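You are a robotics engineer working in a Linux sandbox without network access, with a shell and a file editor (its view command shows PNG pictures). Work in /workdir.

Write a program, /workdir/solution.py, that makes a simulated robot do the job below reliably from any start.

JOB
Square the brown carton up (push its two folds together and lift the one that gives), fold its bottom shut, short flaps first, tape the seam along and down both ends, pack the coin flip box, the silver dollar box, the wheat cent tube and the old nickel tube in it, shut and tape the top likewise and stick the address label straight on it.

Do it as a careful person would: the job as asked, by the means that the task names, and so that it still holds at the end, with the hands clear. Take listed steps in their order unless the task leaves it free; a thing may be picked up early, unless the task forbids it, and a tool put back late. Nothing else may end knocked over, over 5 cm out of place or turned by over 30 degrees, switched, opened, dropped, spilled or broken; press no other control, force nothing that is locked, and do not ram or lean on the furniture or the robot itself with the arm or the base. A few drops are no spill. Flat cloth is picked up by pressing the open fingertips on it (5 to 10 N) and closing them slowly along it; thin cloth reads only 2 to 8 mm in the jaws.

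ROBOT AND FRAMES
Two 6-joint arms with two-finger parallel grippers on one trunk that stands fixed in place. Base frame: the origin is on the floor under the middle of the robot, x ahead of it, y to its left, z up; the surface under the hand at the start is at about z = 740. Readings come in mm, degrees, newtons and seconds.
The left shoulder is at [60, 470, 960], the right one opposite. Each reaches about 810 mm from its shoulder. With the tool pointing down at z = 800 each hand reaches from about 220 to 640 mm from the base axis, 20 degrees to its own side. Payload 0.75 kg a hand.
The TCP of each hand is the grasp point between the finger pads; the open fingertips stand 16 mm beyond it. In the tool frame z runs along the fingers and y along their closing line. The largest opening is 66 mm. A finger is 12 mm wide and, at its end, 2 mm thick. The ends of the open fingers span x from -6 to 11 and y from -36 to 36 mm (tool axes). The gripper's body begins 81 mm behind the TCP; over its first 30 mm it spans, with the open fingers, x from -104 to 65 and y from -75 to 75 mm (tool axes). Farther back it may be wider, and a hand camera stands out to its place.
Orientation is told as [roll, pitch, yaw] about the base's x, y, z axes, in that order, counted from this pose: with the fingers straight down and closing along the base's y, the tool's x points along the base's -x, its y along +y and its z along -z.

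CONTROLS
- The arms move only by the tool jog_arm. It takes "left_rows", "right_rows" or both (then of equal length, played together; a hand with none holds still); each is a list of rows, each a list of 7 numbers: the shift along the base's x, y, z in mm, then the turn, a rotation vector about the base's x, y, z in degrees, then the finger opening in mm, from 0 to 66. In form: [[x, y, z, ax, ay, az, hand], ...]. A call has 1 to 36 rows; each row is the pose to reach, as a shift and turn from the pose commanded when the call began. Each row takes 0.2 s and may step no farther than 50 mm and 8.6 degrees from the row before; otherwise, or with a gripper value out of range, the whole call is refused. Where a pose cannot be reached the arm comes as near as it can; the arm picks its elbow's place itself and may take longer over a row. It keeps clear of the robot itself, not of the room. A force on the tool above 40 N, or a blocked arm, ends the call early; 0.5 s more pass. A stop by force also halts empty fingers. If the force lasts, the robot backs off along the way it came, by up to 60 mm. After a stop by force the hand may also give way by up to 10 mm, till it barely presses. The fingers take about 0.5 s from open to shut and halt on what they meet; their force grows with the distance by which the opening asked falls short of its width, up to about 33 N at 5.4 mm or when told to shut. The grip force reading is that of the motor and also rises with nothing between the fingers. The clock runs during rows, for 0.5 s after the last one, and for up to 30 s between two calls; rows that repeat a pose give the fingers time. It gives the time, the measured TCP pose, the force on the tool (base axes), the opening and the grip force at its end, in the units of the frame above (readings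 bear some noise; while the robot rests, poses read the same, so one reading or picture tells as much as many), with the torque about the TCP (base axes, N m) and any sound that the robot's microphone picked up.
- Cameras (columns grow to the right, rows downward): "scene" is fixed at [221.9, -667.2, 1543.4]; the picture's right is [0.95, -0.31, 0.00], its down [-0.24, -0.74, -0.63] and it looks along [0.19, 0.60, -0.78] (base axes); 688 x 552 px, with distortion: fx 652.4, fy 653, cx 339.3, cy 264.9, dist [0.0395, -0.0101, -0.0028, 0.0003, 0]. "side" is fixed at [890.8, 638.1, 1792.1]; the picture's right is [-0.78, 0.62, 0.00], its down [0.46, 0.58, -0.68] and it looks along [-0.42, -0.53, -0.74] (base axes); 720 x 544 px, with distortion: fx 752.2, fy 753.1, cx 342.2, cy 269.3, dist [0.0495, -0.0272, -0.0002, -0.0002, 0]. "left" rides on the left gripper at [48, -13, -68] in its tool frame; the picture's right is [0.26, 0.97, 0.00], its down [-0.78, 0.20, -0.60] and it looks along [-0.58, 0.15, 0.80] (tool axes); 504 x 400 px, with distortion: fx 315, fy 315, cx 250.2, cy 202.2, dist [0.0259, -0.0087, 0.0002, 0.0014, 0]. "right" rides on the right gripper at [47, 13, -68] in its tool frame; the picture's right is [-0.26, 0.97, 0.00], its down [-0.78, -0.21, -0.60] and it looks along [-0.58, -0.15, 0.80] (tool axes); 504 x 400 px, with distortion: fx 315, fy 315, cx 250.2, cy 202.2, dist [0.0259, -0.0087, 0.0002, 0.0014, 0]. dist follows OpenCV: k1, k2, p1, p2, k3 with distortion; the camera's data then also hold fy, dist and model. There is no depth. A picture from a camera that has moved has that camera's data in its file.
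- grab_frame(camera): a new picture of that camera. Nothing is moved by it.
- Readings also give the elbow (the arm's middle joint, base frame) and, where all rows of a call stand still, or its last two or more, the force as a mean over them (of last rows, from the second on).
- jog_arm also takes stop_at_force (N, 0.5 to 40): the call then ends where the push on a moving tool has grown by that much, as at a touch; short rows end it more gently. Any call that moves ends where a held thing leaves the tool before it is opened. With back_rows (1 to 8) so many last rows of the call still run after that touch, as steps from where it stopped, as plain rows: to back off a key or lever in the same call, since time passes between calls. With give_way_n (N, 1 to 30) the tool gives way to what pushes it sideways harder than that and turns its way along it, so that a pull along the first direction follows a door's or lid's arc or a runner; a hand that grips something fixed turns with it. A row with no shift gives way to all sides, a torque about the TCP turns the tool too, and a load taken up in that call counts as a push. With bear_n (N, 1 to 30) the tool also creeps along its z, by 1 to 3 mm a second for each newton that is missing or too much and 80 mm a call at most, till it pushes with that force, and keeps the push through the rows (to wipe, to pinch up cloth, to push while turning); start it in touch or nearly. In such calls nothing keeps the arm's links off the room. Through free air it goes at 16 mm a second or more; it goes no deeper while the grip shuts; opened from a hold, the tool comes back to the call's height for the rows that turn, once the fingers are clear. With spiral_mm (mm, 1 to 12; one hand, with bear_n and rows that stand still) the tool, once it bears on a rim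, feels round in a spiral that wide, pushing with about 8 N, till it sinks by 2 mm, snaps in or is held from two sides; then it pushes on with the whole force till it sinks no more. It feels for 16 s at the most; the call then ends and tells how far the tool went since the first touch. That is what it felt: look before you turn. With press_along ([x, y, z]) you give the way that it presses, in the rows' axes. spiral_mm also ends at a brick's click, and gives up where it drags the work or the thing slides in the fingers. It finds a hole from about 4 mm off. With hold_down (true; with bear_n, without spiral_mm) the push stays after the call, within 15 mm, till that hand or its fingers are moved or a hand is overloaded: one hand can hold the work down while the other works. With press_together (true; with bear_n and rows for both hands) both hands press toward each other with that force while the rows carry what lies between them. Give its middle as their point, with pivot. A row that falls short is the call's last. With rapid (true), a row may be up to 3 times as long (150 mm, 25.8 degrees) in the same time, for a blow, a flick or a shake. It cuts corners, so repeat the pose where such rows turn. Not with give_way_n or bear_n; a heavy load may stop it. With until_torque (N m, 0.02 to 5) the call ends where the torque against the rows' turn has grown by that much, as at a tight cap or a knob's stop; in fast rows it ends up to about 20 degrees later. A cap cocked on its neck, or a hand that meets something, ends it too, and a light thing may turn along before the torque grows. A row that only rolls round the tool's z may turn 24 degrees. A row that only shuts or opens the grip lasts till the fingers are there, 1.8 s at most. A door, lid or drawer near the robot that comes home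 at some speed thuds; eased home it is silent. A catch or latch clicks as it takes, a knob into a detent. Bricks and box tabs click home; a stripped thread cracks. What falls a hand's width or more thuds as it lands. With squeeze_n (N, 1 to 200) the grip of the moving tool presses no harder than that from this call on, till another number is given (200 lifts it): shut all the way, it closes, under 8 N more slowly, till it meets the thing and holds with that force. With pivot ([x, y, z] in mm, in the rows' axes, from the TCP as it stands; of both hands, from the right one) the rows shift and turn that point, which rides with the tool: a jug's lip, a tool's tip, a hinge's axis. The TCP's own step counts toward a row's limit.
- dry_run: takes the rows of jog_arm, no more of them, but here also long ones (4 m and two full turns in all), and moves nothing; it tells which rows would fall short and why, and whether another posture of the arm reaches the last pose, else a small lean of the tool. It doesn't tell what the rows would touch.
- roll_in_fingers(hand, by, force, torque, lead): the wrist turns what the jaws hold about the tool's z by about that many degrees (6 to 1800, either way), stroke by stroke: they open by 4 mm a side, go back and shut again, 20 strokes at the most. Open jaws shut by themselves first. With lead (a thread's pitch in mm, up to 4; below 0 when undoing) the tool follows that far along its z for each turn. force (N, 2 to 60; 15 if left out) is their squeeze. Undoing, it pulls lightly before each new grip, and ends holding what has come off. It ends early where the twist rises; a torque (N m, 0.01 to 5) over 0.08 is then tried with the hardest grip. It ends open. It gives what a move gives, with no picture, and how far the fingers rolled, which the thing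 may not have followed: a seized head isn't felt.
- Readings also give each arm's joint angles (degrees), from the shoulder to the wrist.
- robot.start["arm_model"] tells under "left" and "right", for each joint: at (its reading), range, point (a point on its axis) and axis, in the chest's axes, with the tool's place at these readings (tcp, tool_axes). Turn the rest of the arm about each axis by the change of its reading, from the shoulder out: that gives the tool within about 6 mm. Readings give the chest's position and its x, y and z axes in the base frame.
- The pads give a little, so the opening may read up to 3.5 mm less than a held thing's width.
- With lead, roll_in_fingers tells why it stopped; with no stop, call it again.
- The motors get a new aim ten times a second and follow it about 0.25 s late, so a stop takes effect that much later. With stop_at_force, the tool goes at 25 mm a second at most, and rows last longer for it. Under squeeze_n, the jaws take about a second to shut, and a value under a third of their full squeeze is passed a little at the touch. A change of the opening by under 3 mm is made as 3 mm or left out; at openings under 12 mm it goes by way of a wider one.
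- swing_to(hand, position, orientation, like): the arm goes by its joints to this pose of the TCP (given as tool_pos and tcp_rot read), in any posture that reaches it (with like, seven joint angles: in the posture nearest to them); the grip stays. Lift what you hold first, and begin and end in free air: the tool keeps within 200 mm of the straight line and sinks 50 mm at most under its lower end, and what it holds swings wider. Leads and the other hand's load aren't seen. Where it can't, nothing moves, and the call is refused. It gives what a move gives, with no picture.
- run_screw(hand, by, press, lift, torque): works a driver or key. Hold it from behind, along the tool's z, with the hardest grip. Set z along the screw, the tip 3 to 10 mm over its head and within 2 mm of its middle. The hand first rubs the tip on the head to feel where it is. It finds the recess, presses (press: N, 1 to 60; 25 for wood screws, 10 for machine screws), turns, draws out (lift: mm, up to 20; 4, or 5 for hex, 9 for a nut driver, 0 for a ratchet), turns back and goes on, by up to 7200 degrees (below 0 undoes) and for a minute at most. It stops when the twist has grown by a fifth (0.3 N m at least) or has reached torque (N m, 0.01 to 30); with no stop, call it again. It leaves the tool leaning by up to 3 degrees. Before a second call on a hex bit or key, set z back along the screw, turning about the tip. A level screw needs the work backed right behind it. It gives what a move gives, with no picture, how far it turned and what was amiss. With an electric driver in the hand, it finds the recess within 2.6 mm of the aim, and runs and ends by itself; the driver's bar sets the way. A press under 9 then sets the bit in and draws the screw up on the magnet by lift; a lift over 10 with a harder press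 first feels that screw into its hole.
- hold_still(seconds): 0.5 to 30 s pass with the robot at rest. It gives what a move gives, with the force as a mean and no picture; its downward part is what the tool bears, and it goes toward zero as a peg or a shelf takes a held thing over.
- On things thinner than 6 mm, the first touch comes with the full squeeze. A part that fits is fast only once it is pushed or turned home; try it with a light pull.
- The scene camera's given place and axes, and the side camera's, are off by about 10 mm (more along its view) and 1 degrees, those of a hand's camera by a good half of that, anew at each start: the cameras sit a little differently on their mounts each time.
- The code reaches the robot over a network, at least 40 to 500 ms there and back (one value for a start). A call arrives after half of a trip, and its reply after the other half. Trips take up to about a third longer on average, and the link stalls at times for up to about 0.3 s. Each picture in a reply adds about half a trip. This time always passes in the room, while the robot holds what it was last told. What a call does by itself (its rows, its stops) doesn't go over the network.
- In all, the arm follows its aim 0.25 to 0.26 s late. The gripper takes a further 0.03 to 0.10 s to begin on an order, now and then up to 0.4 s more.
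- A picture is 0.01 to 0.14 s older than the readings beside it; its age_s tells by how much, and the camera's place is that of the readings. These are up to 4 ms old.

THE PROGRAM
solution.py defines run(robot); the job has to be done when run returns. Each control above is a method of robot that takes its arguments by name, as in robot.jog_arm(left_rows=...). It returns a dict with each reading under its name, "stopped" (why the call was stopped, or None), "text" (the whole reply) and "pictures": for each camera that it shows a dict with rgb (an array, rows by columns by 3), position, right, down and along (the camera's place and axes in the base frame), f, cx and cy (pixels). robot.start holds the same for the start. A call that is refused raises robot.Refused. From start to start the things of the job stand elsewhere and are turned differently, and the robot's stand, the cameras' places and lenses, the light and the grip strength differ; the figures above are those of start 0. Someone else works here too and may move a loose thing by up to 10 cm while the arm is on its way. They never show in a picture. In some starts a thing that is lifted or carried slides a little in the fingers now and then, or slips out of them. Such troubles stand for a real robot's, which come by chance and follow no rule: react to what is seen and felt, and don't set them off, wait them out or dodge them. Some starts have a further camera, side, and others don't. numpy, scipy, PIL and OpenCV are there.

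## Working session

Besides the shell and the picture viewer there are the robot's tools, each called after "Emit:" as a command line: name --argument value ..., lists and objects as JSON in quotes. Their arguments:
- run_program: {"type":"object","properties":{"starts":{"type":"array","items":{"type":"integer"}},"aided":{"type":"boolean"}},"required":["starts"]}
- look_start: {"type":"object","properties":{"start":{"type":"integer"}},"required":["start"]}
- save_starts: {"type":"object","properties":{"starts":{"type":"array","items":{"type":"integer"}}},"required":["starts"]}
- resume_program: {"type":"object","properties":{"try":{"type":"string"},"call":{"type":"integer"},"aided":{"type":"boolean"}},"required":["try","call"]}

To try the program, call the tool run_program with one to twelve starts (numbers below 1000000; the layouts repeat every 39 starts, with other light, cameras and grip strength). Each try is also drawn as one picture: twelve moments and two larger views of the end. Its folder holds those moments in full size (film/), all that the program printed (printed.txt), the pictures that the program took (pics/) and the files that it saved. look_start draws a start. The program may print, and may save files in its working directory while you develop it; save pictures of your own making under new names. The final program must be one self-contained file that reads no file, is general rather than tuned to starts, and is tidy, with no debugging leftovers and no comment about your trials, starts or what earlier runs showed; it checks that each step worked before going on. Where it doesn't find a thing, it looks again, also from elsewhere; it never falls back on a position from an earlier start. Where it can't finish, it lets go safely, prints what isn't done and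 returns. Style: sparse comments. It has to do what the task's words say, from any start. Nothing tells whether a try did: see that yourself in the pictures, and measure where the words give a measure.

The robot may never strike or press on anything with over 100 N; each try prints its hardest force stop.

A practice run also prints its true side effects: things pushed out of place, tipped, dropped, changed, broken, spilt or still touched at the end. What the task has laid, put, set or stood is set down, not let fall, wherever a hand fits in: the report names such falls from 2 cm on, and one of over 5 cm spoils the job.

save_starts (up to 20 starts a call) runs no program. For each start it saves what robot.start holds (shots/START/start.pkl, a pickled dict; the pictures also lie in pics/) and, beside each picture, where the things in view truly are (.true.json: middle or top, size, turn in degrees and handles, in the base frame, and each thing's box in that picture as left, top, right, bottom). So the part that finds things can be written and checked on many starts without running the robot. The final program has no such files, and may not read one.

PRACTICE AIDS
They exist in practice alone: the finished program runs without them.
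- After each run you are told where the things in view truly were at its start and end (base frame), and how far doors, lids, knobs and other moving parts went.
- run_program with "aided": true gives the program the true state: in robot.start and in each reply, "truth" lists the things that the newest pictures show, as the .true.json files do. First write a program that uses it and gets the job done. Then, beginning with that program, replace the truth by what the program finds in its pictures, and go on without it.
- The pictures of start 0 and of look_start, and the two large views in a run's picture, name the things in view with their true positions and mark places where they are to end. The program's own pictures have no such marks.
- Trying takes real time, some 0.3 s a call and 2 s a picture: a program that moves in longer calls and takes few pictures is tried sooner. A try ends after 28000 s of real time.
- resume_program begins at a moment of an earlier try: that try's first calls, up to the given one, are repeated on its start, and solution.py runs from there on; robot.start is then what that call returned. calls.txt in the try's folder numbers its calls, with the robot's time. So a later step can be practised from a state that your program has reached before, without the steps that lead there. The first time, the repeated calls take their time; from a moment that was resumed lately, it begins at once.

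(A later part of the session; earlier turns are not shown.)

```bash
cd /workdir; cat src/d_ways.py src/e_plan.py
```

```text
# ---------------------------------------------------------------- the hands' ways

class Flap:
    """A flap of the standing carton; its angle is 0 when it stands up and 90 when it is shut."""

    def __init__(self, hinge, inward, angle):
        self.hinge, self.inward, self.angle = hinge, inward, angle

    def out(self, angle):
        return Z * cos(angle) + self.inward * sin(angle)

    def back(self, angle, radius):
        return self.hinge + radius * self.out(angle) - 1.75 * self.out(angle + 90)


class Box:
    """The standing carton: x, y, azimuth of its left end, shear, and the left, right, near and far flap's angles."""

    def __init__(self, pose, height):
        self.pose, self.height = np.array(pose, float), height
        x, y, self.azimuth, self.shear = pose[:4]
        self.rim = vec(x, y, height)
        self.along, self.across = heading(self.azimuth), heading(self.azimuth - 90)
        end, side = heading(self.azimuth + 90 - self.shear), 75 * heading(self.azimuth - self.shear)
        self.left = Flap(self.rim + 110 * self.along - 4 * Z, -end, pose[4])
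        self.right = Flap(self.rim - 110 * self.along - 4 * Z, end, pose[5])
        self.near = Flap(self.rim - side, self.across, pose[6])
        self.far = Flap(self.rim + side, -self.across, pose[7])

    def at(self, along, across=0, up=0):
        return self.rim + along * self.along + across * self.across + up * Z

    def sheared(self, shear):
        """The carton with another shear and its near wall where it is."""
        return Box(np.r_[(self.near.hinge + 75 * heading(self.azimuth - shear))[:2], self.azimuth, shear, self.pose[4:]], self.height)

    @property
    def block(self):
        top = self.height + 3 + 75 * max(0, cos(self.pose[4:]).max())
        return block(level(self.rim, TABLE), self.azimuth, (226, 156, top - TABLE))


def looking(arm, target, distance, azimuth, dip):
    """Where the hand's camera sees a point beyond its fingertips."""
    R = leaning(azimuth, 68 - dip)
    return Way(target - R @ (distance * vec(-.38, .1 * arm.side, .92) + vec(47.5, -13 * arm.side, -68)), R)


def dragging_ways(point, shift, facing, force):
    return [touch(point + by, leaning(facing, 10), OPEN, push) for by, push in (
        (90 * Z, NONE), (8 * Z, NONE), (NONE, -force * Z), (shift + 4 * unit(shift), force * (0.4 * unit(shift) - Z)),
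        (shift, NONE), (shift + 90 * Z, NONE))]


def opening_ways(left_fold, crease, azimuth, lean):
    """Left and right ways that raise the right fold about the crease under it, and bend the carton past square."""
    a = heading(azimuth)

    def ray(angle):
        return a * cos(angle) + Z * sin(angle)

    def right(angle, push):
        return touch(crease + 150 * ray(angle), leaning(azimuth + 180, 20 - angle / 3.5), 0, push)

    def left(point, tilt, push):
        return touch(point, leaning(lean[0], max(tilt, lean[1])), 0, push)

    ways = [(left(left_fold, 0, 0.6 * force * a - 8 * Z), right(angle, -force * a))
            for angle, force in ((2, 15), (12, 15), (20, 11), (30, 7), (45, 4), (55, 3))]
    for lift, angle, tilt in ((0, 55, 18), (6, 58, 22), (13, 62, 27), (18, 72, 35), (20, 80, 42), (20, 88, 48),
                              (35, 88, 51), (54, 88, 53), (35, 88, 50), (20, 86, 48), (10, 82, 42), (2, 78, 38)):
        fold = left_fold + 220 * (a - ray(-lift))
        together = 2.5 * unit(crease + 150 * ray(angle) - fold)
        ways.append((left(fold, tilt, together + 0.4 * Z), right(angle, -together)))
    for by_left, by_right in ((3 * Z - 15 * a, 15 * Z + 10 * a), (90 * Z - 40 * a, 50 * Z + 30 * a)):
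        ways.append((shifted(ways[17][0], by_left, push=NONE), shifted(ways[17][1], by_right, push=NONE)))
    return [list(run) for run in zip(*ways)]


def standing_ways(pose, box, twist):
    """Ways to pinch the lying carton by its uppermost bottom flap, and to stand it on its top flaps at a place."""
    x, y, azimuth, shear = pose
    t = heading(azimuth + 90)
    R = pointing(heading(azimuth + 90 + twist), -Z)
    p = vec(x, y, TABLE + 2) + 150 * (heading(azimuth) * cos(shear) + Z * sin(shear)) - 100 * t
    before = Way(p - 25 * R[:, 2] - 22 * t + 7 * Z, turned(-25 * heading(azimuth + twist)) @ R, 44)
    reach = [shifted(before, 70 * Z), before, Way(p, R, 44)]
    end = box.near.hinge + 52 * Z
    spin = (box.azimuth - azimuth) % 360 - 360
    middle = end + 30 * t + 85 * Z

    def carried(point, pitch, turn):
        return Way(point, about(2, turn) @ turned(-pitch * heading(azimuth)) @ R, 0, 0.9 * Z)

    carry = [carried(p + 55 * Z + k * (middle - p - 55 * Z) + 48 * sin(180 * k) * Z, 90 * k, 0) for k in np.linspace(0, 1, 7)]
    carry += [carried(0.5 * (middle + end) + 42 * Z, 90, spin / 2), carried(end + 75 * Z, 90, spin)]
    return reach, carry + [carried(end + 25 * Z, 90, spin), carried(end, 90, spin)._replace(push=NONE)]


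def short_fold_ways(box, flap):
    """Ways to pinch a short flap, and to bend it in, first pinched and then under one fingertip.

    The pushes point down, so that the light carton is pressed on the table and not shoved along it."""
    side, aside = np.sign(flap.inward @ box.along), 15 * box.across

    def axes(angle):
        return pointing(-flap.out(angle), side * flap.out(angle + 90))

    def push(angle):
        return 9.5 * (0.15 * cos(angle) * flap.inward - Z) / (sin(angle) + 0.15 * cos(angle) ** 2)

    def pinched(angle, radius, width, force=NONE):
        return Way(flap.hinge + aside + radius * flap.out(angle), axes(angle), width, force)

    def pressed(angle, tilt, width, lean=0):
        R = turned(-lean * box.along) @ axes(tilt)
        return touch(flap.back(angle, 44) + aside, R, width, push(angle), tip=vec(0, -side * width / 2, 16))

    start = min(flap.angle, 41)
    bend = [pinched(a, 60, 0, -3 * Z + (push(45) + 3 * Z) * np.clip((a - 25) / 20, 0, 1))
            for a in np.linspace(start, 45, int((45 - start) / 4) + 2)[1:]]
    bend += [pressed(*row) for row in ((47, 43, 13), (49, 41, 16), (51, 39, 20), (54, 34, 25), (57, 29, 30),
                                       (60, 24, 35), (63, 19, 40), (68, 15, 44), (73, 11, 44, 2), (78, 7, 44, 4),
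                                       (83, 3, 44, 6), (88, 0, 44, 8))]
    bend += [pressed(a, 0, 44, 10) for a in (93, 99, 104, 110, 115, 115)]
    away = pressed(90, 0, 44, 10)._replace(push=NONE)
    return [pinched(start, 110, 36), pinched(start, 60, 36)], bend + [away, shifted(away, 85 * Z)]


def crease_ways(box, flap):
    """Ways to straddle a short wall, to squeeze its flap against it so that the crease sets, and to let go."""
    R = turned(-10 * box.along) @ pointing(-Z, flap.inward * np.sign(flap.inward @ box.along))

    def at(inward, up, width, force=0):
        return Way(flap.hinge + 15 * box.across + inward * flap.inward + up * Z - 16 * R[:, 2], R, width, -force * Z)

    return ([at(10, 100, 60), at(10, 25, 60), at(10, -5, 60, 3), at(10, -28, 60, 6)],
            [at(8, -28, width, 6) for width in (50, 40, 32, 26, 20)], [at(8, -28, 50, 4), at(8, 0, 50), at(8, 94, 50)])


def corner(box, flap, angle, width=0, push=NONE, back=0):
    """The left hand at the left corner of a long flap."""
    tilt = 50 if box.height > UPRIGHT else 40
    z = -box.along * sin(tilt) - flap.out(angle) * cos(tilt)
    return Way(flap.hinge + 77 * box.along + 61 * flap.out(angle) - back * z,
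               pointing(z, np.cross(box.along, flap.out(angle))), width, push)


def near_flap_ways(box):
    """The left hand bends the near flap half way, and the right one takes over and presses it shut."""
    flap, R = box.near, leaning(box.azimuth - 90, 20)

    def pressed(angle, share=1):
        return touch(flap.back(angle, 50) - 45 * box.along, R, 0, -share * 8 / sin(angle) * Z)

    start = min(flap.angle, 45)
    return ([corner(box, flap, start, 36, back=back) for back in (80, 0)],
            [corner(box, flap, a, 0, -5 * Z) for a in np.linspace(start, 50, int((50 - start) / 5) + 2)[1:]],
            [shifted(pressed(50, 0), 90 * Z), pressed(40, 0), pressed(50, 0.5), pressed(52)],
            [corner(box, flap, 50, 25, back=back) for back in (0, 0, 0, 70)], [pressed(a) for a in range(55, 91, 5)])


def far_flap_ways(box):
    """The left hand bends the far flap shut and ends with a fingertip on each side of the seam."""
    flap = box.far

    def pressed(angle, tilt, width):
        level_hand = corner(box, flap, 0)
        tip = level_hand.p + level_hand.R @ vec(7, 0, 16) - flap.hinge
        R = corner(box, flap, tilt).R
        side = np.sign(R[:, 1] @ flap.out(tilt + 90))
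        return touch(flap.back(angle, tip[2]) + (tip @ box.along) * box.along, R, width,
                     -400 / tip[2] / sin(angle) * Z, tip=vec(7, -side * width / 2, 16))

    start = min(flap.angle, 50)
    bend = [corner(box, flap, a, 0, -3 * Z + (pressed(55, 55, 0).push + 3 * Z) * np.clip((a - 35) / 20, 0, 1))
            for a in np.linspace(start, 55, int((55 - start) / 5) + 2)[1:]]
    bend += [pressed(55 + i, 55 - 5 * i, max(13, 6 + 6 * i)) for i in range(1, 8)]
    bend += [pressed(65 + 5 * i, max(0, 15 - 4 * i), 50) for i in range(6)]
    return [corner(box, flap, start, 36, back=back) for back in (80, 0)], bend + [bend[-1]._replace(push=-18 * Z)]


def side_hold_ways(box, hold, along, turn):
    """The left hand goes from the seam to the far flap, out of the roller's way."""
    R = leaning(box.azimuth + turn, 55 if box.height > UPRIGHT else 42)
    on = touch(box.at(along, 60, 2), R, 13, tip=vec(7, 0, 16))
    return [hold._replace(push=NONE), Way(hold.p + 25 * Z + 15 * box.along, R=hold.R, width=30),
            shifted(on, 35 * Z + 20 * box.along), shifted(on, 10 * Z), on._replace(push=-18 * Z)]


GUN_WEIGHT = 3.8 * Z
GUN_DIP = 46  # held level, the gun would sag by an amount that depends on the grip
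DIPPED = gun_grip(vec(0, GUN_DIP))
GUN_READY = vec(-15, -4, 105, 0, 79, 0)


def gun_grasp(pose, twist):
    return Way(level(pose, 769) + about(2, pose[2]) @ GUN_GRIP.p, about(2, pose[2] + twist) @ GUN_GRIP.R, 50)


def gun_lifting_ways(grasp):
    """Ways up from a grasp, on which the gun's nose stays on the table while its handle swivels in the fingers."""
    nose = vec(192, 0, -27)
    return [shifted(grasp, x * grasp.R[:, 0] + z * Z, width=0, push=0.7 * GUN_WEIGHT)
            for x, _, z in nose - about(1, np.linspace(0, GUN_DIP - 3, 5)) @ nose]


def gun_balls(grip):
    points = np.vstack([circle(vec(128, 24, 0), 28, 6)[:, 0], [(185, 0, 0), (222, -22, 0), (-35, 0, 0)]])
    return np.c_[(points - grip.p) @ grip.R, [32] * 6 + [28, 28, 20]]


def tape_ways(box, grip, lean=0):
    """Runs of the gun: to the right end, up it and along the seam, on and down the left end, the cut, away."""
    def roller(along, up, angle, ahead=0, below=0):
        u = box.along * cos(angle) + Z * sin(angle)
        G = np.stack([u, np.cross(u, box.across), -box.across], 1) @ about(1, lean)
        lever, force = G @ (ROLLER - grip.p), ahead * box.along - below * Z
        torque = np.cross(lever, force) + np.cross(G @ (vec(100, 18, 0) - grip.p), GUN_WEIGHT)
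        return Way(box.at(along, 0, up + 2) - lever, G @ grip.R, 0, np.r_[force + GUN_WEIGHT, torque])

    return [[roller(*row) for row in run] for run in (
        ((-170, 55, -55), (-155, -39, -55)),
        ((-128, -39, -55), (-128, -39, -55, 6), (-128, -39, -55, 6), (-128, -15, -55, 6), (-128, 0, -55, 4, -2),
         (-128, 12, -55, 2, -2), (-124, 24, -58), (-108, 24, -65), (-108, 14, -65), (-108, 14, -65, 0, 6),
         (-60, 14, -68, 1, 6), (20, 14, -70, 1, 6)),
        ((60, 14, -85, 1, 6), (100, 14, -105, 1, 6), (108, 14, -110, 1, 5), (118, 16, -115, 0, 2), (132, 12, -128),
         (132, -5, -146), (122, -8, -146), (115, -8, -146, -4.5), (115, -8, -146, -4.5), (115, -42, -146, -4.5)),
        ((117, -42, -127, -4.5), (140, -40, -125)),
        ((170, -38, -130), (190, 10, -120), (160, 90, -100), (-60, 90, -70)))]


def flip_ways(box):
    """Left and right ways: gripped off its middle by both end walls, the carton swings over as it is lifted."""
    path = [(-35, 220, 0, 40), (-35, 95, 0, 30), (-35, 95, 0, 0), (-35, 95), (-35, 95), (-70, 135), (-90, 160), (-95, 170)]
    path += [(137 * sin(a) - 85, 137 * cos(a) - 3) for a in range(-5, 56, 5)]
    path += [(37, 72), (37, 72), (37, 72, 0, 0), (37, 72, 0, 30), (37, 200, 0, 50)]

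    def tip(end, R, across, up, force=13, gap=0):
        return touch(box.at(end * (112 + gap), across, TABLE + up - box.height), R, 0,
                     -end * force * box.along + 0.45 * Z * (force > 0))

    return [[tip(end, leaning(box.azimuth + turn, 60), *row) for row in path] for end, turn in ((1, 150), (-1, -35))]


def good_grasp(pose, azimuth, tilt):
    """A grasp on a good (x, y, azimuth, height, size), the fingers leaning along it with their tips past its middle."""
    R, size = leaning(azimuth, tilt), pose[4:]
    tips = vec(pose[0], pose[1], pose[3] + max(size[2] - 22 + tilt / 4, 7)) + size[0] * tilt / 160 * heading(azimuth)
    return touch(tips, R, min(OPEN, size[1] + 18), tip=vec(0, 0, 16))


def packing_way(box, size, along, base):
    """The right hand with a good at its place in the carton, leaning so that it fits between the flaps."""
    R = turned(along / 4 * box.across) @ leaning(box.azimuth - 90, 25)
    tips = box.at(along, 40, TABLE + 6 + base + max(size[2] - 16, 7) + abs(along) / 7 - box.height)
    return touch(tips, R, 0, Z, tip=vec(0, 0, 16))


LABEL_ACROSS = -24


def label_way(point, azimuth, dip, twist, width):
    """The left hand with its jaws above and below the edge of the label, twisted about their closing line."""
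    R = pointing(heading(azimuth) * cos(dip) - Z * sin(dip), Z) @ about(1, twist)
    return touch(point, R, width, tip=vec(1, 0, 0))


def peeling_ways(feeder, twist):
    """Runs of the left hand: to the feeder, round the label's free end, shut on it, and up with it."""
    return [[label_way(level(feeder, TABLE + 75 + up) + (inward - 57) * heading(feeder[2]), feeder[2], 30, twist, width)
             for inward, up, width in run] for run in (((-55, 70, 36),), ((-44, 8, 36), (3, 6, 36)), ((3, 10, 20), (3, 14, 0)),
                                                       ((3, 33, 0), (3, 78, 0), (-34, 138, 0)))]


def labelling_ways(box, dip, twist):
    """The label hangs from the left hand, meets the carton with its free end, and is laid down from there."""
    return [label_way(box.at(along - 57, LABEL_ACROSS, up + 2), box.azimuth + 180, dip, twist, width) for along, up, width in (
        (75, 125, 0), (75, 86, 0), (90, 66, 0), (100, 45, 0), (105, 25, 0), (105, 25, 14), (130, 30, 14), (170, 80, 14))]


def dab_ways(box, along, across, force=8):
    on = touch(box.at(along, across, 2), leaning(box.azimuth - 90, 20), 0)
    return [shifted(on, 15 * Z), on, on._replace(push=-force * Z)]
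# ---------------------------------------------------------------- where to work

def strain(eases):
    """Cost of a choice, from how comfortable each of its parts is."""
    return sum((1 - ease) ** 2 + 3 * (ease < 0) for ease in eases)


def cheapest(choices, parts, bias=lambda choice: 0):
    """The choice of least strain and bias, and the ease of its tightest part."""
    best, least, tightest = None, np.inf, -1
    for choice in sorted(choices, key=bias):
        cost, eases = bias(choice), []
        if cost >= least:
            break
        for ease in parts(choice):
            eases.append(min(ease, 1))
            cost += strain(eases[-1:])
            if cost >= least:
                break
        else:
            best, least, tightest = choice, cost, min(eases)
    return best, tightest


def upright_flaps(place, height):
    return Box(np.r_[place[:3], 90, 0, 0, 0, 0], height)


def shut(box):
    return Box(np.r_[box.pose[:4], 90, 90, 90, 90], box.height)


def sheet_outline(pose):
    return level(pose, TABLE + 4) + outline((-185, 185), (-123, 123), 0, 30)[:, 0] @ about(2, pose[2]).T


class Planner(Rig):
    """Knows where things are, and chooses where and how the arms can work among them."""

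    def __init__(self, robot):
        super().__init__(robot)
        self.places = {}

    def put(self, name, pose):
        self.places[name] = pose
        foot, turn = level(pose, TABLE), about(2, pose[2])
        if name == 'leaflet':
            axes = turn @ about(1, 30)
            self.things[name] = [Block(foot + axes @ vec(70, 0, 140), axes, vec(70, 212, 170))]
        elif name in GOODS:
            self.things[name] = [block(level(pose, pose[3]), pose[2], pose[4:])]
        elif name in FOOTPRINTS:
            self.things[name] = [block(foot + turn @ vec(x, y, 0), pose[2], size) for x, y, size in FOOTPRINTS[name]]

    def footing(self, points):
        """How far points lie behind the table's front edge."""
        edge = self.places['table edge']
        return (points - level(edge)) @ heading(edge[2])

    def closing_eases(self, box):
        left, right = self.arms
        around = box.at(0, 0, TABLE + 4 - box.height) + outline((-113, 113), (-78, 78), 0, 40)[:, 0] @ about(2, box.azimuth).T
        yield self.gaps(around, ('table', 'carton')).min() / 25
        yield min(self.footing(box.at(65, -75)) / 15, self.footing(box.at(110, -75)) / 50 + 1)
        pinch, bend, meet, _, press = near_flap_ways(box)
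        yield self.ease(left, pinch + bend[-1:])
        pinch, bend = far_flap_ways(box)
        yield self.ease(left, pinch + bend[::5] + side_hold_ways(box, bend[-1], 70, 140)[::2])
        yield self.ease(right, meet[::2] + press[-1:])
        for flap in (box.left, box.right):
            pinch, bend = short_fold_ways(box, flap)
            yield self.ease(right, pinch + bend[4::6] + crease_ways(box, flap)[0][::3])
        yield self.taping_ease(box, DIPPED, 0)

    def taping_ease(self, box, grip, lean):
        runs = tape_ways(box, grip, lean)
        return self.ease(self.right, runs[0] + runs[1][2::3] + runs[2][:6] + runs[4], ('carton', 'gun'), held=gun_balls(grip))

    def taping(self, box, grip):
        """Runs of the gun, which leans a little where the arm cannot hold it upright."""
        lean, ease = cheapest(range(-12, 13, 2), lambda c: [self.taping_ease(box, grip, c)], lambda c: abs(c) / 12)
        if ease < 0:
            raise Failed('the tape gun cannot be led along the seam')
        return tape_ways(box, grip, lean)

    def flipping_eases(self, box):
        yield self.gaps(np.array([box.at(end, -215, TABLE + 88 - box.height) for end in (-110, 110)]), ['carton']).min() / 20
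        yield self.footing(box.at(30, -85)) / 15
        for arm, ways in zip(self.arms, flip_ways(box)):
            yield self.ease(arm, ways[::3])

    def side_hold(self, box, hold):
        choice = cheapest(lattice((60, 72, 84), (140, 144, 148, 152)), lambda c: [self.ease(self.left, side_hold_ways(box, hold, *c))],
                          lambda c: c[0] / 200 + c[1] / 20)[0]
        return side_hold_ways(box, hold, *choice)

    def gun_way(self, pose):
        """The grasp on the gun, twisted a little where the wrist cannot roll far enough."""
        def parts(twist):
            way = gun_grasp(pose, twist)
            yield self.ease(self.right, [way, shifted(gun_lifting_ways(way)[-1], 60 * Z)], ignore=['gun'])

        return gun_grasp(pose, cheapest(range(-12, 13, 2), parts, lambda twist: abs(twist) / 14)[0])

    def peeling(self):
        """How the left hand is twisted for taking the label."""
        def parts(twist):
            yield self.ease(self.left, sum(peeling_ways(self.places['feeder'], twist), []), ignore=('feeder', 'carton'))

        return cheapest(range(-48, 49, 6), parts, lambda twist: abs(twist) / 50)[0]

    def labelling(self, box, twist):
        return cheapest((40, 35, 45, 30, 50), lambda dip: [self.ease(self.left, labelling_ways(box, dip, twist))],
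                        lambda dip: abs(dip - 40) / 200)

    def work_place(self):
        """Where the carton is to stand: x, y and the azimuth of its left end."""
        def parts(place):
            high, low = upright_flaps(place, UPSIDE_DOWN), upright_flaps(place, UPRIGHT)
            yield from self.closing_eases(high)
            yield from self.flipping_eases(high)
            yield from self.closing_eases(low)
            yield self.labelling(low, twist)[1]
            self.things['carton'] = [low.block]
            for name in GOODS:
                if norm(self.places[name][:2] - low.at(110)[:2]) < 200:
                    yield max(self.grasp(arm, name, self.places[name])[1] for arm in self.arms)

        kept, twist = self.things['carton'], self.peeling()
        best = cheapest(lattice(range(368, 490, 15), range(-231, -70, 15), range(112, 139, 5)), parts,
                        lambda place: norm((place - vec(428, -156, 122)) / vec(300, 300, 60)))
        self.things['carton'] = kept
        return best

    def squaring(self, pose):
        """How the left hand leans for squaring the flat carton where it lies, and the ease of that."""
        a = heading(pose[2])
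        fold = level(pose, TABLE + 3) - 193 * a

        def parts(lean):
            for arm, ways in zip(self.arms, opening_ways(fold, fold + 228 * a, pose[2], lean)):
                ways = [shifted(ways[0], (6 - 8 * arm.side) * a)] + ways[3:14:3] + ways[-3:]
                yield self.ease(arm, ways)
                yield self.ease(arm, ways, ignore=('carton', 'table'), fingers=True) + 0.25

        return cheapest([(pose[2] + turn, tilt) for turn in (0, 15, 30, 45) for tilt in (18, 26, 34)], parts,
                        lambda lean: abs(lean[0] - pose[2] - 12) / 100 + (lean[1] - 18) / 100)

    def standing_up(self, pose, place):
        """How the right hand is turned for standing the carton up, and the ease of that."""
        def parts(twist):
            reach, carry = standing_ways(pose, upright_flaps(place, UPSIDE_DOWN), twist)
            yield self.ease(self.right, reach + carry)

        return cheapest(range(-30, 46, 15), parts, lambda twist: abs(twist) / 150)

    def squaring_place(self, pose, place):
        """Where to slide the flat carton so that both hands can square it and the right one can stand it up."""
        def parts(to):
            on_the_way = np.array([sheet_outline(pose + k * (to - pose)) for k in (0.25, 0.5, 0.75, 1)])
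            free = self.gaps(on_the_way, ('table', 'carton')).min(1)
            yield min(free[-1] / 20, (free.min() - min(0, self.gaps(sheet_outline(pose), ('table', 'carton')).min()) + 3) / 10)
            a, t = heading(to[2]), heading(to[2] + 90)
            yield min(self.footing(level(to) + end * a - 25 * t) for end in (-195, 195)) / 25
            yield self.squaring(to)[1]
            yield self.standing_up(np.r_[(level(to) - 75 * a)[:2], to[2], 88], place)[1]

        shifts = lattice(range(-165, 61, 15), range(-150, 181, 15), [0])
        return cheapest(pose + shifts, parts, lambda to: norm(to - pose) / 600 + 0.25 * (norm(to - pose) > 0))

    def grasp(self, arm, name, pose, tilts=None):
        """Azimuth and tilt for a grasp on a good, and its ease; the right hand leans as it must in the carton."""
        size, ignore = pose[4:], (name, 'table', 'board')
        tilts = tilts or ((0, 12, 24, 36) if arm is self.left else (25,))

        def parts(choice):
            way = good_grasp(pose, *choice)
            yield self.ease(arm, [way, shifted(way, 100 * Z)], ignore=[name])
            fingers = way.p + lattice([-4, 6], vec(-1, 1) * (way.width / 2 + 3), [14, -10]) @ way.R.T
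            yield self.gaps(fingers, ignore).min() / 6

        turns = range(0, 360, 90 if abs(size[0] - size[1]) < 3 else 180)
        return cheapest([(pose[2] + turn, tilt) for turn in turns for tilt in tilts], parts,
                        lambda choice: choice[1] / 150)

    def handover_place(self, name, tilt):
        """Where the left hand can set a good down for the right one."""
        board, size = self.places['board'], self.places[name][4:]

        def pose_at(spot):
            inside = (abs((level(spot) - level(board)) @ about(2, board[2]))[:2] < (110, 85)).all()
            return np.r_[spot, TABLE + 8 * inside, size]

        def parts(spot):
            pose = pose_at(spot)
            rim = level(pose, pose[3] + 5) + outline(size[0] * vec(-.5, .5), size[1] * vec(-.5, .5), 0, 20)[:, 0] @ about(2, pose[2]).T
            yield min(self.footing(rim).min() / 15, self.gaps(rim, ('table', 'board', name)).min() / 18)
            beyond = (abs((rim - level(board)) @ about(2, board[2]))[:, :2] - (110, 85)).max(1)
            yield 1 - beyond.max() / 10 if pose[3] > TABLE else beyond.min() / 12
            yield self.grasp(self.right, name, pose)[1]
            yield self.grasp(self.left, name, pose, [tilt])[1]

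        spot, ease = cheapest(lattice(range(240, 520, 20), range(-80, 200, 20), range(20, 121, 20)), parts,
                              lambda spot: norm((spot - vec(320, 50, 66)) / vec(900, 900, 300)))
        return pose_at(spot), ease


FOOTPRINTS = {'gun': ((9, 0, (128, 24, 45)), (128, 24, (110, 110, 58)), (210, -15, (74, 62, 56))),
              'feeder': ((14, 0, (142, 120, 76)),), 'board': ((0, 0, (220, 170, 8)),),
              'carton': ((0, 0, (370, 246, 14)),)}
```

```bash
cd /workdir; cat src/g_job.py
```

```text
# ---------------------------------------------------------------- the job

class Job(Finder):
    def __init__(self, robot):
        super().__init__(robot)
        self.place = self.sleeve = self.box = self.gun_home = None
        self.taken = {}  # for each arm: what it holds, the way to put that back, and its weight
        self.twist = 0  # of the label in the fingers
        self.doubts = []

    def approach(self, arm, way):
        """Goes through free air to a pose, and has its opening on arrival."""
        self.travel(arm, way)
        self.move(arm, way._replace(push=NONE))

    def lift(self, *arms, by=80):
        self.move_both({arm: [shifted(arm.way, by * Z, push=NONE)] for arm in arms})

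    def back_off(self, *arms):
        """Takes the hands off whatever they touch, and brings the commands back in step with the arms."""
        for arm in arms or self.arms:
            if arm.idle:
                continue
            with suppress(Failed):
                if not len(arm.held):
                    self.grip(arm, max(arm.width, min(OPEN, arm.opening + 14)), squeeze_n=200)
            for away in (60 * Z - 30 * arm.way.R[:, 2], 50 * Z, -40 * arm.way.R[:, 2]):
                with suppress(Failed):
                    self.move(arm, shifted(arm.way, away, push=NONE))
                    break
            with suppress(Failed):
                self.swing(arm, arm.goal)
            arm.idle = not len(arm.held)
        for arm in arms or self.arms:
            with suppress(Failed):
                if arm.idle and not len(arm.held):
                    self.park(arm)
                    self.grip(arm, OPEN)
                    arm.idle = True

    def attempt(self, step, *arguments, tries=3, arms=(), then=None):
        """Tries a step until it comes off; after a failure the arms back off, and then something else may be done."""
        for count in range(1, tries + 1):
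            try:
                if count > 1 and then:
                    then()
                return step(*arguments)
            except Failed as trouble:
                say('  TROUBLE', step.__name__, trouble)
                if count == tries:
                    raise
                self.back_off(*arms)

    def hold(self, arm, name, way, balls, weight):
        arm.held, arm.grasped = balls, arm.opening
        self.taken[arm] = name, way, weight
        self.things.pop(name, None)

    def set_down(self, arm, pose=None, way=None):
        """Sets what a hand holds down with a pose, or where it was taken from."""
        name, back, weight = self.taken[arm]
        if name == 'gun':
            return self.lay_gun()
        way = way or back
        self.travel(arm, shifted(way, 90 * Z))
        self.move(arm, shifted(way, 22 * Z, width=0, push=weight), rest=0)
        self.move(arm, shifted(way, Z, width=0), step=8, rest=2)
        arm.held = NOTHING
        if name in self.places:
            self.put(name, self.places[name] if pose is None else pose)
        self.grip(arm, way.width)
        self.lift(arm, by=95)

    def let_go(self):
        self.back_off()
        for arm in self.arms:
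            with suppress(Failed):
                if len(arm.held):
                    self.set_down(arm)
                self.park(arm)

    def pinch(self, arm, ways, least=1.2, most=6):
        self.approach(arm, ways[0])
        if ways[1:-1]:
            self.move(arm, *ways[1:-1])
        self.settle(arm)
        self.move(arm, ways[-1], step=15)
        if not least < self.grip(arm, 0) < most:
            self.move(arm, *ways[::-1])
            raise Failed('the flap is not between the fingers')

    # ------------------------------------------------------------ squaring

    def slide_sheet(self):
        """Draws the flat carton under the right fingertips to where both hands reach its folds."""
        for _ in range(4):
            pose = self.places['carton']
            shift = level(self.squaring_place(pose, self.place)[0] - pose)
            if not shift.any():
                return
            point = level(pose, TABLE + 12) + 50 * heading(pose[2])
            ways = dragging_ways(point, shift, azimuth_of(point - self.right.shoulder), 8)
            self.approach(self.right, ways[0])
            if self.still_there('carton', self.right):
                self.move(self.right, *ways[1:], step=12)
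                self.locate('carton')

    def open_sheet(self):
        """Pushes the two folds together until the right one rises, and lifts that one on."""
        left, right = self.arms
        flat = self.sleeve[3] == 0
        if flat:
            self.slide_sheet()
            self.note_flat()
        pose = self.places['carton']
        lean, a = self.squaring(pose)[0], heading(pose[2])
        axes = {left: leaning(*lean), right: leaning(pose[2] + 180, 20)}

        def beside(up, press=0):
            return {arm: [touch(level(self.places['carton'], TABLE + up) + out * a, axes[arm], 0, -press * Z)]
                    for arm, out in ((left, -195), (right, 199))}

        for arm, ways in beside(90).items():
            self.approach(arm, ways[0])
        if flat and not self.still_there('carton', left, right):
            raise Failed('the flat carton has been moved')
        pose = self.places['carton']
        self.move_both(beside(20))
        self.move_both(beside(4), step=8)
        self.move_both(beside(3, 6), rest=2)
        fold = level(pose, right.tip[2] + 4) + 185 * a
        self.move(right, *[touch(fold + out * a + up * Z, axes[right], 0, -push * a)
                           for out, up, push in ((12, 2, 0), (4, 0, 0), (-12, 0, 2))], step=5)
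        crease = right.tip - 150 * a - 5 * Z
        runs = opening_ways(left.way.p + left.way.R @ TIP, crease, pose[2], lean)
        self.move_both({arm: run[:6] for arm, run in zip(self.arms, runs)}, step=10)
        say('  opened', right.tip - crease, left.tip - (left.way.p + left.way.R @ TIP))
        runs = opening_ways(left.tip, crease, pose[2], lean)
        self.move_both({arm: run[6:14] for arm, run in zip(self.arms, runs)}, step=12, rest=5)
        self.move_both({arm: run[14:] for arm, run in zip(self.arms, runs)}, step=12)
        self.sleeve = np.r_[(crease - 110 * a)[:2], pose[2], 90]
        self.see_carton()

    def stand_up(self):
        right, box = self.right, upright_flaps(self.place, UPSIDE_DOWN)
        self.park(self.left)
        reach, carry = standing_ways(self.sleeve, box, self.standing_up(self.sleeve, self.place)[0])
        self.pinch(right, reach)
        self.move(right, *carry[:-1], step=15, turn=4)
        self.move(right, carry[-1], step=8)
        self.grip(right, 40)
        self.lift(right)
        self.see_box(box)

    def square_up(self):
        def go_on():
            if not self.box and self.sleeve[3] < 70:
                self.open_sheet()
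                if self.sleeve[3] < 70:
                    raise Failed('the carton does not stay square')
            if not self.box:
                self.stand_up()

        self.place = self.work_place()[0]
        self.note_flat()
        self.attempt(go_on, tries=7, then=lambda: self.see_carton(stands=self.sleeve[3] >= 70))

    # ------------------------------------------------------------ closing

    def shift_box(self):
        """Carries the open carton by its near flap back to the work place."""
        box, goal = self.box, Box(np.r_[self.place, self.box.pose[3:]], self.box.height)
        start, end = (Way(b.near.hinge + 55 * b.near.out(box.near.angle), pointing(-b.near.out(box.near.angle), b.across), 40)
                      for b in (box, goal))
        self.pinch(self.right, [shifted(start, 70 * Z), start])
        self.move(self.right, shifted(start, 10 * Z, width=0, push=0.9 * Z), shifted(end, 10 * Z, width=0, push=0.9 * Z),
                  end._replace(width=0), step=10, turn=4)
        self.grip(self.right, 40)
        self.lift(self.right)
        self.see_box(goal)

    def drag_box(self):
        """Draws the taped carton back to the work place under the right fingertips, if it stands far from it."""
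        for _ in range(3):
            shift = level(self.place - self.box.pose[:3])
            if norm(shift) < 30:
                return
            point = self.box.at(0, 0, 2) - 25 * unit(shift)
            ways = dragging_ways(point, shift, azimuth_of(point - self.right.shoulder), 14)
            self.approach(self.right, ways[0])
            self.move(self.right, *ways[1:], step=12)
            self.see_box(Box(self.box.pose + np.r_[shift, [0] * 5], self.box.height), taped=True)

    def bent(self, flap, angle):
        """The carton as it should be with one flap at a new angle."""
        pose = self.box.pose.copy()
        pose[4 + ('left', 'right', 'near', 'far').index(flap)] = angle
        return Box(pose, self.box.height)

    def fold_short_flap(self, name):
        """A skewed carton would jam the flap, so the left hand holds it while the right one sets it square."""
        left, right, box = self.left, self.right, self.box
        hold = near_flap_ways(box)[0] if name == 'right' and abs(box.shear - 90) > 4 else None
        if hold:
            self.pinch(left, hold)
        self.pinch(right, short_fold_ways(box, getattr(box, name))[0])
        if hold:
            self.box = box = box.sheared(90)
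            self.move(right, short_fold_ways(box, box.right)[0][1]._replace(width=0), step=6, turn=3)
        self.move(right, *short_fold_ways(box, getattr(box, name))[1], step=12)
        if hold:
            self.move(left, hold[1], hold[1], *hold[::-1])
        self.see_box(self.bent(name, 70))

    def crease_short_flap(self, name):
        straddle, squeeze, release = crease_ways(self.box, getattr(self.box, name))
        self.approach(self.right, straddle[0])
        self.move(self.right, *straddle[1:], step=15)
        with suppress(Failed):
            self.move(self.right, *squeeze, rest=20, squeeze_n=12)
        self.move(self.right, *release, step=15, squeeze_n=200)
        self.see_box(self.bent(name, 90))

    def out_of_place(self):
        off = self.box.pose[:3] - self.place
        planned = min(self.closing_eases(upright_flaps(self.place, self.box.height)))
        return norm(off * (1, 1, 2)) > 10 and min(self.closing_eases(self.box)) < min(0.3, planned - 0.1)

    def shut_short_flaps(self):
        for _ in range(7):
            if self.out_of_place():
                self.shift_box()
            name = 'right' if self.box.right.angle < max(42, self.box.left.angle) else 'left'
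            angle = getattr(self.box, name).angle
            if angle > 74:
                return
            (self.fold_short_flap if angle < 42 else self.crease_short_flap)(name)
        if min(self.box.pose[4:6]) < 45:
            raise Failed('the short flaps do not stay down')

    def shut_long_flaps(self):
        """Ends with the left hand holding both long flaps down."""
        left, right, box = self.left, self.right, self.box
        pinch, bend, meet, release, press = near_flap_ways(box)
        self.park(right)
        self.pinch(left, pinch)
        self.move(left, *bend, rest=2)
        self.approach(right, meet[0])
        self.move(right, *meet[1:], rest=2)
        self.move(left, *release)
        self.move(right, *press, rest=2)
        pinch, bend = far_flap_ways(box)
        self.pinch(left, pinch)
        self.move(left, *bend, rest=2)
        self.lift(right, by=100)
        self.grip(right, OPEN)
        self.see_box(shut(box), [right])
        if min(self.box.pose[6:]) < 72:
            raise Failed('a long flap stands open')

    def hold_seam(self):
        hold = far_flap_ways(self.box)[1][-1]
        self.approach(self.left, shifted(hold, 70 * Z))
        self.move(self.left, shifted(hold, 10 * Z, push=NONE), hold, step=15, rest=2)

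    def look_again(self):
        self.see_box(self.box)

    # ------------------------------------------------------------ taping

    def take_gun(self):
        right = self.right
        self.approach(right, shifted(self.gun_way(self.places['gun']), 130 * Z))
        if not self.still_there('gun', right):
            self.gun_home = self.places['gun']
            raise Failed('the tape gun has been moved')
        if self.gun_home is None:
            self.gun_home = self.places['gun']
        way = self.gun_way(self.places['gun'])
        self.move(right, shifted(way, 50 * Z), way, rest=2)
        self.settle(right)
        if abs(self.grip(right, 0, squeeze_n=11) - 22.5) > 4:
            self.move(right, way, shifted(way, 130 * Z), squeeze_n=200)
            raise Failed('the tape gun is not between the fingers')
        self.hold(right, 'gun', way, gun_balls(DIPPED), GUN_WEIGHT)
        self.move(right, *gun_lifting_ways(way), step=12, rest=2)
        self.grip(right, 0, squeeze_n=200)
        self.move(right, shifted(right.way, 60 * Z, push=GUN_WEIGHT), step=15, rest=0)
        self.travel(right, GUN_READY)

    def lay_gun(self):
        right, way = self.right, self.gun_way(self.gun_home)
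        down = gun_lifting_ways(way)[::-1]
        self.travel(right, GUN_READY)
        self.travel(right, shifted(down[0], 60 * Z))
        self.move(right, *down, step=15, rest=2)
        right.held = NOTHING
        self.put('gun', self.gun_home)
        self.move(right, way, way, way, shifted(way, 130 * Z), rest=2)

    def put_gun_back(self):
        """Lays the gun where it belongs, from the hand or from wherever it has fallen."""
        right, home = self.right, self.gun_home
        if 'gun' not in self.things and not len(right.held):
            self.places['gun'] = np.r_[right.pose[0][:2], home[2]]
            self.locate('gun')
        for _ in range(3):
            if len(right.held):
                self.lay_gun()
                self.still_there('gun', right)
            off = self.places['gun'] - home
            if norm(off[:2]) < 25 and abs(wrap(off[2])) < 18:
                return
            self.take_gun()
        self.lay_gun()

    def run_tape(self, grip, first_strip):
        left, right, box = self.left, self.right, self.box
        start, first, second, cut, away = self.taping(box, grip)
        self.move(right, *start, rest=2)
        self.heard = ''
        self.move(right, *first, step=6, turn=3, rest=2)
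        say('  heard', self.heard.count('rip'), self.heard.count('snap'))
        if first_strip and self.heard.count('rip') < 3:
            raise Failed('the tape does not take')
        self.move(left, *self.side_hold(box, left.way), step=12, rest=2)
        self.move(right, *second, step=6, turn=3, rest=2)
        say('  heard', self.heard.count('rip'), self.heard.count('snap'))
        self.move(right, *cut, step=6, turn=3, rest=2)
        say('  heard', self.heard.count('rip'), self.heard.count('snap'))
        self.move(right, *away, step=18)

    def present_gun(self):
        """Fetches the gun to the right end of the seam, and tells how it sits in the hand."""
        if 'gun' not in self.things:
            self.put_gun_back()
        self.take_gun()
        self.approach(self.right, tape_ways(self.box, DIPPED)[0][0])
        found = self.see_gun()
        if found.match < 12 or not (-22 < found.pose[0] < 18 and abs(found.pose[1] - GUN_DIP) < 12):
            raise Failed('the tape gun sits askew in the fingers')
        return gun_grip(found.pose)

    def tape(self, first_strip):
        """Lays a strip over the seam that the left hand holds, and tells whether tape was heard to run off."""
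        left, right = self.arms
        grip = self.attempt(self.present_gun, tries=6, arms=[right])
        try:
            self.run_tape(grip, first_strip)
        except Failed as trouble:
            say('  TROUBLE', trouble)
            self.back_off(right)
        laid = self.heard.count('rip') >= 3
        self.move(left, left.way._replace(push=NONE), shifted(left.way, 60 * Z + 20 * self.box.along, width=OPEN, push=NONE))
        left.idle = True
        self.attempt(self.put_gun_back, arms=[right])
        return laid

    def close(self):
        """Shuts the flaps and tapes them, over again where the tape has gaps."""
        self.attempt(self.shut_short_flaps, tries=4, then=self.look_again)
        held = False
        for _ in range(4):
            self.attempt(self.hold_seam if held else self.shut_long_flaps, tries=4, then=self.look_again)
            shares = self.tape_shares() if self.tape(not held) or held else (0, 0, 0)
            if min(shares) > 0.7 and shares[1] > 0.9:
                return
            held = shares[1] > 0.3
            if not held:
                self.look_again()
        if not held:
            raise Failed('the tape does not hold the flaps')
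        self.doubts.append('the tape may have gaps')

    def flip(self):
        if self.box.height == UPRIGHT:
            return
        self.drag_box()
        goal = upright_flaps(self.place, UPSIDE_DOWN)
        runs = {arm: here[:5] + there[5:] for arm, here, there in zip(self.arms, flip_ways(self.box), flip_ways(goal))}
        for arm, run in runs.items():
            self.approach(arm, run[0])
        self.move_both({arm: run[1:2] for arm, run in runs.items()})
        self.move_both({arm: run[2:] for arm, run in runs.items()}, step=9)
        self.move_both({arm: [arm.way._replace(width=OPEN)] for arm in self.arms}, rest=2)
        self.see_box(upright_flaps(self.place, UPRIGHT))

    def see_which_way_up(self):
        try:
            self.see_box(self.box, taped=True)
        except Failed:
            self.see_box(upright_flaps(self.place, UPRIGHT))

    def turn_over(self):
        self.attempt(self.flip, tries=4, then=self.see_which_way_up)

    # ------------------------------------------------------------ packing

    def take_good(self, arm, name):
        choice = self.grasp(arm, name, self.places[name])[0]
        self.approach(arm, shifted(good_grasp(self.places[name], *choice), 100 * Z))
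        if not self.still_there(name, arm):
            raise Failed(f'the {name} has been moved')
        pose = self.places[name]
        period = 90 if abs(pose[4] - pose[5]) < 3 else 180
        way = good_grasp(pose, choice[0] + wrap(pose[2] - choice[0], period), choice[1])
        self.move(arm, shifted(way, 40 * Z), way, step=15, rest=2)
        self.settle(arm)
        if abs(self.grip(arm, 0) - pose[5] + 1) > 3.5:
            self.move(arm, way, shifted(way, 100 * Z))
            self.still_there(name, arm)
            raise Failed(f'the {name} is not between the fingers')
        middle = level(pose, pose[3] + pose[6] / 2)
        self.hold(arm, name, way, np.array([np.r_[(middle + s * heading(pose[2]) - way.p) @ way.R, pose[5] * 0.6]
                                            for s in (pose[4] - pose[5]) * vec(-.5, 0, .5)]), Z)
        self.move(arm, shifted(way, 90 * Z, width=0, push=Z))

    def hand_over(self, name):
        """The left hand sets a good down where the right one reaches it."""
        left = self.left
        if not len(left.held):
            self.take_good(left, name)
        tilt = np.arccos(min(1, -self.taken[left][1].R[2, 2])) / DEG
        pose = self.handover_place(name, tilt)[0]
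        self.set_down(left, pose, good_grasp(pose, *self.grasp(left, name, pose, [tilt])[0]))
        left.idle = True

    def over_carton(self, way):
        return shifted(way, (TABLE + 225 - way.p[2]) * Z)

    def lower_in(self, name, along, base):
        right, size = self.right, self.places[name][4:]
        way = packing_way(self.box, size, along, base)
        self.travel(right, self.over_carton(way), rest=1)
        self.check_box()
        self.move(right, self.over_carton(way), shifted(way, 30 * Z))
        self.move(right, way, step=10, rest=2)
        right.held = NOTHING
        self.grip(right, min(OPEN, size[1] + 9))
        self.move(right, self.over_carton(way)._replace(width=None, push=NONE), rest=2)

    def strayed(self, name):
        """Whether a good that has left the hand lies outside the carton."""
        self.approach(self.right, self.over_carton(packing_way(self.box, (0, 0, 0), 0, 0))._replace(width=OPEN))
        if self.seen_inside(name):
            return False
        self.fallen.add(name)
        try:
            self.locate(name)
        except Failed:
            self.doubts.append(f'the {name} is not to be seen in the carton')
            return False
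        if self.gaps(level(self.places[name], TABLE + 20)[None], [n for n in self.things if n != 'carton']) > 0:
            return True
        del self.things[name]
        return False

    def pack_good(self, name, along, base):
        left, right = self.arms
        if name not in self.things and not len(left.held) and not len(right.held) and not self.strayed(name):
            return
        try:
            if not len(right.held):
                eases = [self.grasp(arm, name, self.places[name])[1] for arm in self.arms]
                if len(left.held) or eases[1] < np.clip(eases[0], 0.05, 0.5):
                    right.idle = True
                    self.hand_over(name)
                self.take_good(right, name)
            self.lower_in(name, along, base)
        except Slipped:
            self.places[name][:2] = (left if right.idle else right).pose[0][:2]
            raise
        if not self.seen_inside(name):
            raise Failed(f'the {name} is not seen in the carton')

    def make_ready(self):
        self.look_again()
        if self.out_of_place():
            for arm in self.arms:
                if len(arm.held):
                    self.set_down(arm)
            self.shift_box()

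    def pack(self):
        if self.out_of_place():
            self.attempt(self.shift_box, then=self.look_again)
        tubes, flip_box, dollar_box = list(GOODS)[:2], 'coin flip box', 'silver dollar box'
        for name, along in zip(tubes + [flip_box], (-48, 48, 0)):
            self.attempt(self.pack_good, name, along, 0, tries=7, then=self.make_ready)
        self.attempt(self.pack_good, dollar_box, 0, self.places[flip_box][6], tries=7, then=self.make_ready)
        self.grip(self.right, OPEN)
        self.see_box(self.box)

    # ------------------------------------------------------------ labelling

    def take_label(self):
        left, self.twist = self.left, self.peeling()
        self.approach(left, peeling_ways(self.places['feeder'], self.twist)[0][0])
        if not self.still_there('feeder', left):
            raise Failed('the label feeder has been moved')
        _, reach, pinch, peel = peeling_ways(self.places['feeder'], self.twist)
        self.move(left, *reach, step=12, rest=2)
        self.move(left, *pinch, rest=3)
        self.move(left, *peel, step=6, rest=3)
        if self.label_on_feeder():
            raise Failed('the label has stayed on the feeder')
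        self.hold(left, 'label', reach[-1], np.array([(0, -30, 55, 40)]), NONE)

    def dab(self, alongs, across):
        self.approach(self.right, shifted(dab_ways(self.box, alongs[0], across)[0], 50 * Z))
        for along in alongs:
            ways = dab_ways(self.box, along, across)
            self.move(self.right, *ways, step=15, rest=2)
            self.move(self.right, ways[0], rest=0)
        self.lift(self.right)

    def lay_label(self):
        """The left hand lays the label down, and lets go of it once the right one holds its far end."""
        if not len(self.left.held):
            return
        self.drag_box()
        left, right, box = self.left, self.right, self.box
        ways = labelling_ways(box, self.labelling(box, self.twist)[0], self.twist)
        self.park(right)
        self.travel(left, ways[0], rest=3)
        self.check_box(right, taped=True)
        self.move(left, *ways[1:5], step=5, rest=2)
        left.held = NOTHING
        dab = dab_ways(box, -38, LABEL_ACROSS)
        self.approach(right, shifted(dab[0], 80 * Z))
        self.move(right, *dab, step=12, rest=2)
        self.move(left, ways[5], rest=2)
        self.move(left, *ways[6:], step=6)
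        self.move(right, dab[0])

    def label(self):
        self.park(self.right)
        self.attempt(self.take_label, tries=4, arms=[self.left])
        self.attempt(self.lay_label, then=lambda: self.see_box(self.box, [self.right], taped=True))
        place = vec(0, LABEL_ACROSS, 0)
        for alongs in ((-15, 8, 28, 48), (-48, -24, 0, 24, 48)):
            self.park(self.left)
            self.attempt(self.dab, place[0] + vec(*alongs), place[1])
            self.move_both({arm: [arm.way._replace(width=OPEN)] for arm in self.arms})
            seen = self.see_label()
            if seen is not None and norm(seen[:2] - place[:2]) < 12:
                break
            place = place if seen is None else seen
        if seen is None or abs(seen[2]) > 8:
            raise Failed('the label does not lie flat and straight on the carton')

    def steps(self):
        return [('finding the things', self.survey), ('squaring the carton up', self.square_up),
                ('shutting and taping the bottom', self.close), ('turning the carton over', self.turn_over),
                ('packing the goods', self.pack), ('shutting and taping the top', self.close),
                ('sticking the label on', self.label), ('clearing the hands', self.park)]


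def run(robot):
    job = Job(robot)
    steps = job.steps()
    for i, (_, step) in enumerate(steps):
        try:
            step()
        except Failed as trouble:
            job.let_go()
            print(f'Stopped, as {trouble}. Not done:', ', '.join(words for words, _ in steps[i:]))
            break
    for doubt in job.doubts:
        print(f'Not confirmed: {doubt}')
```

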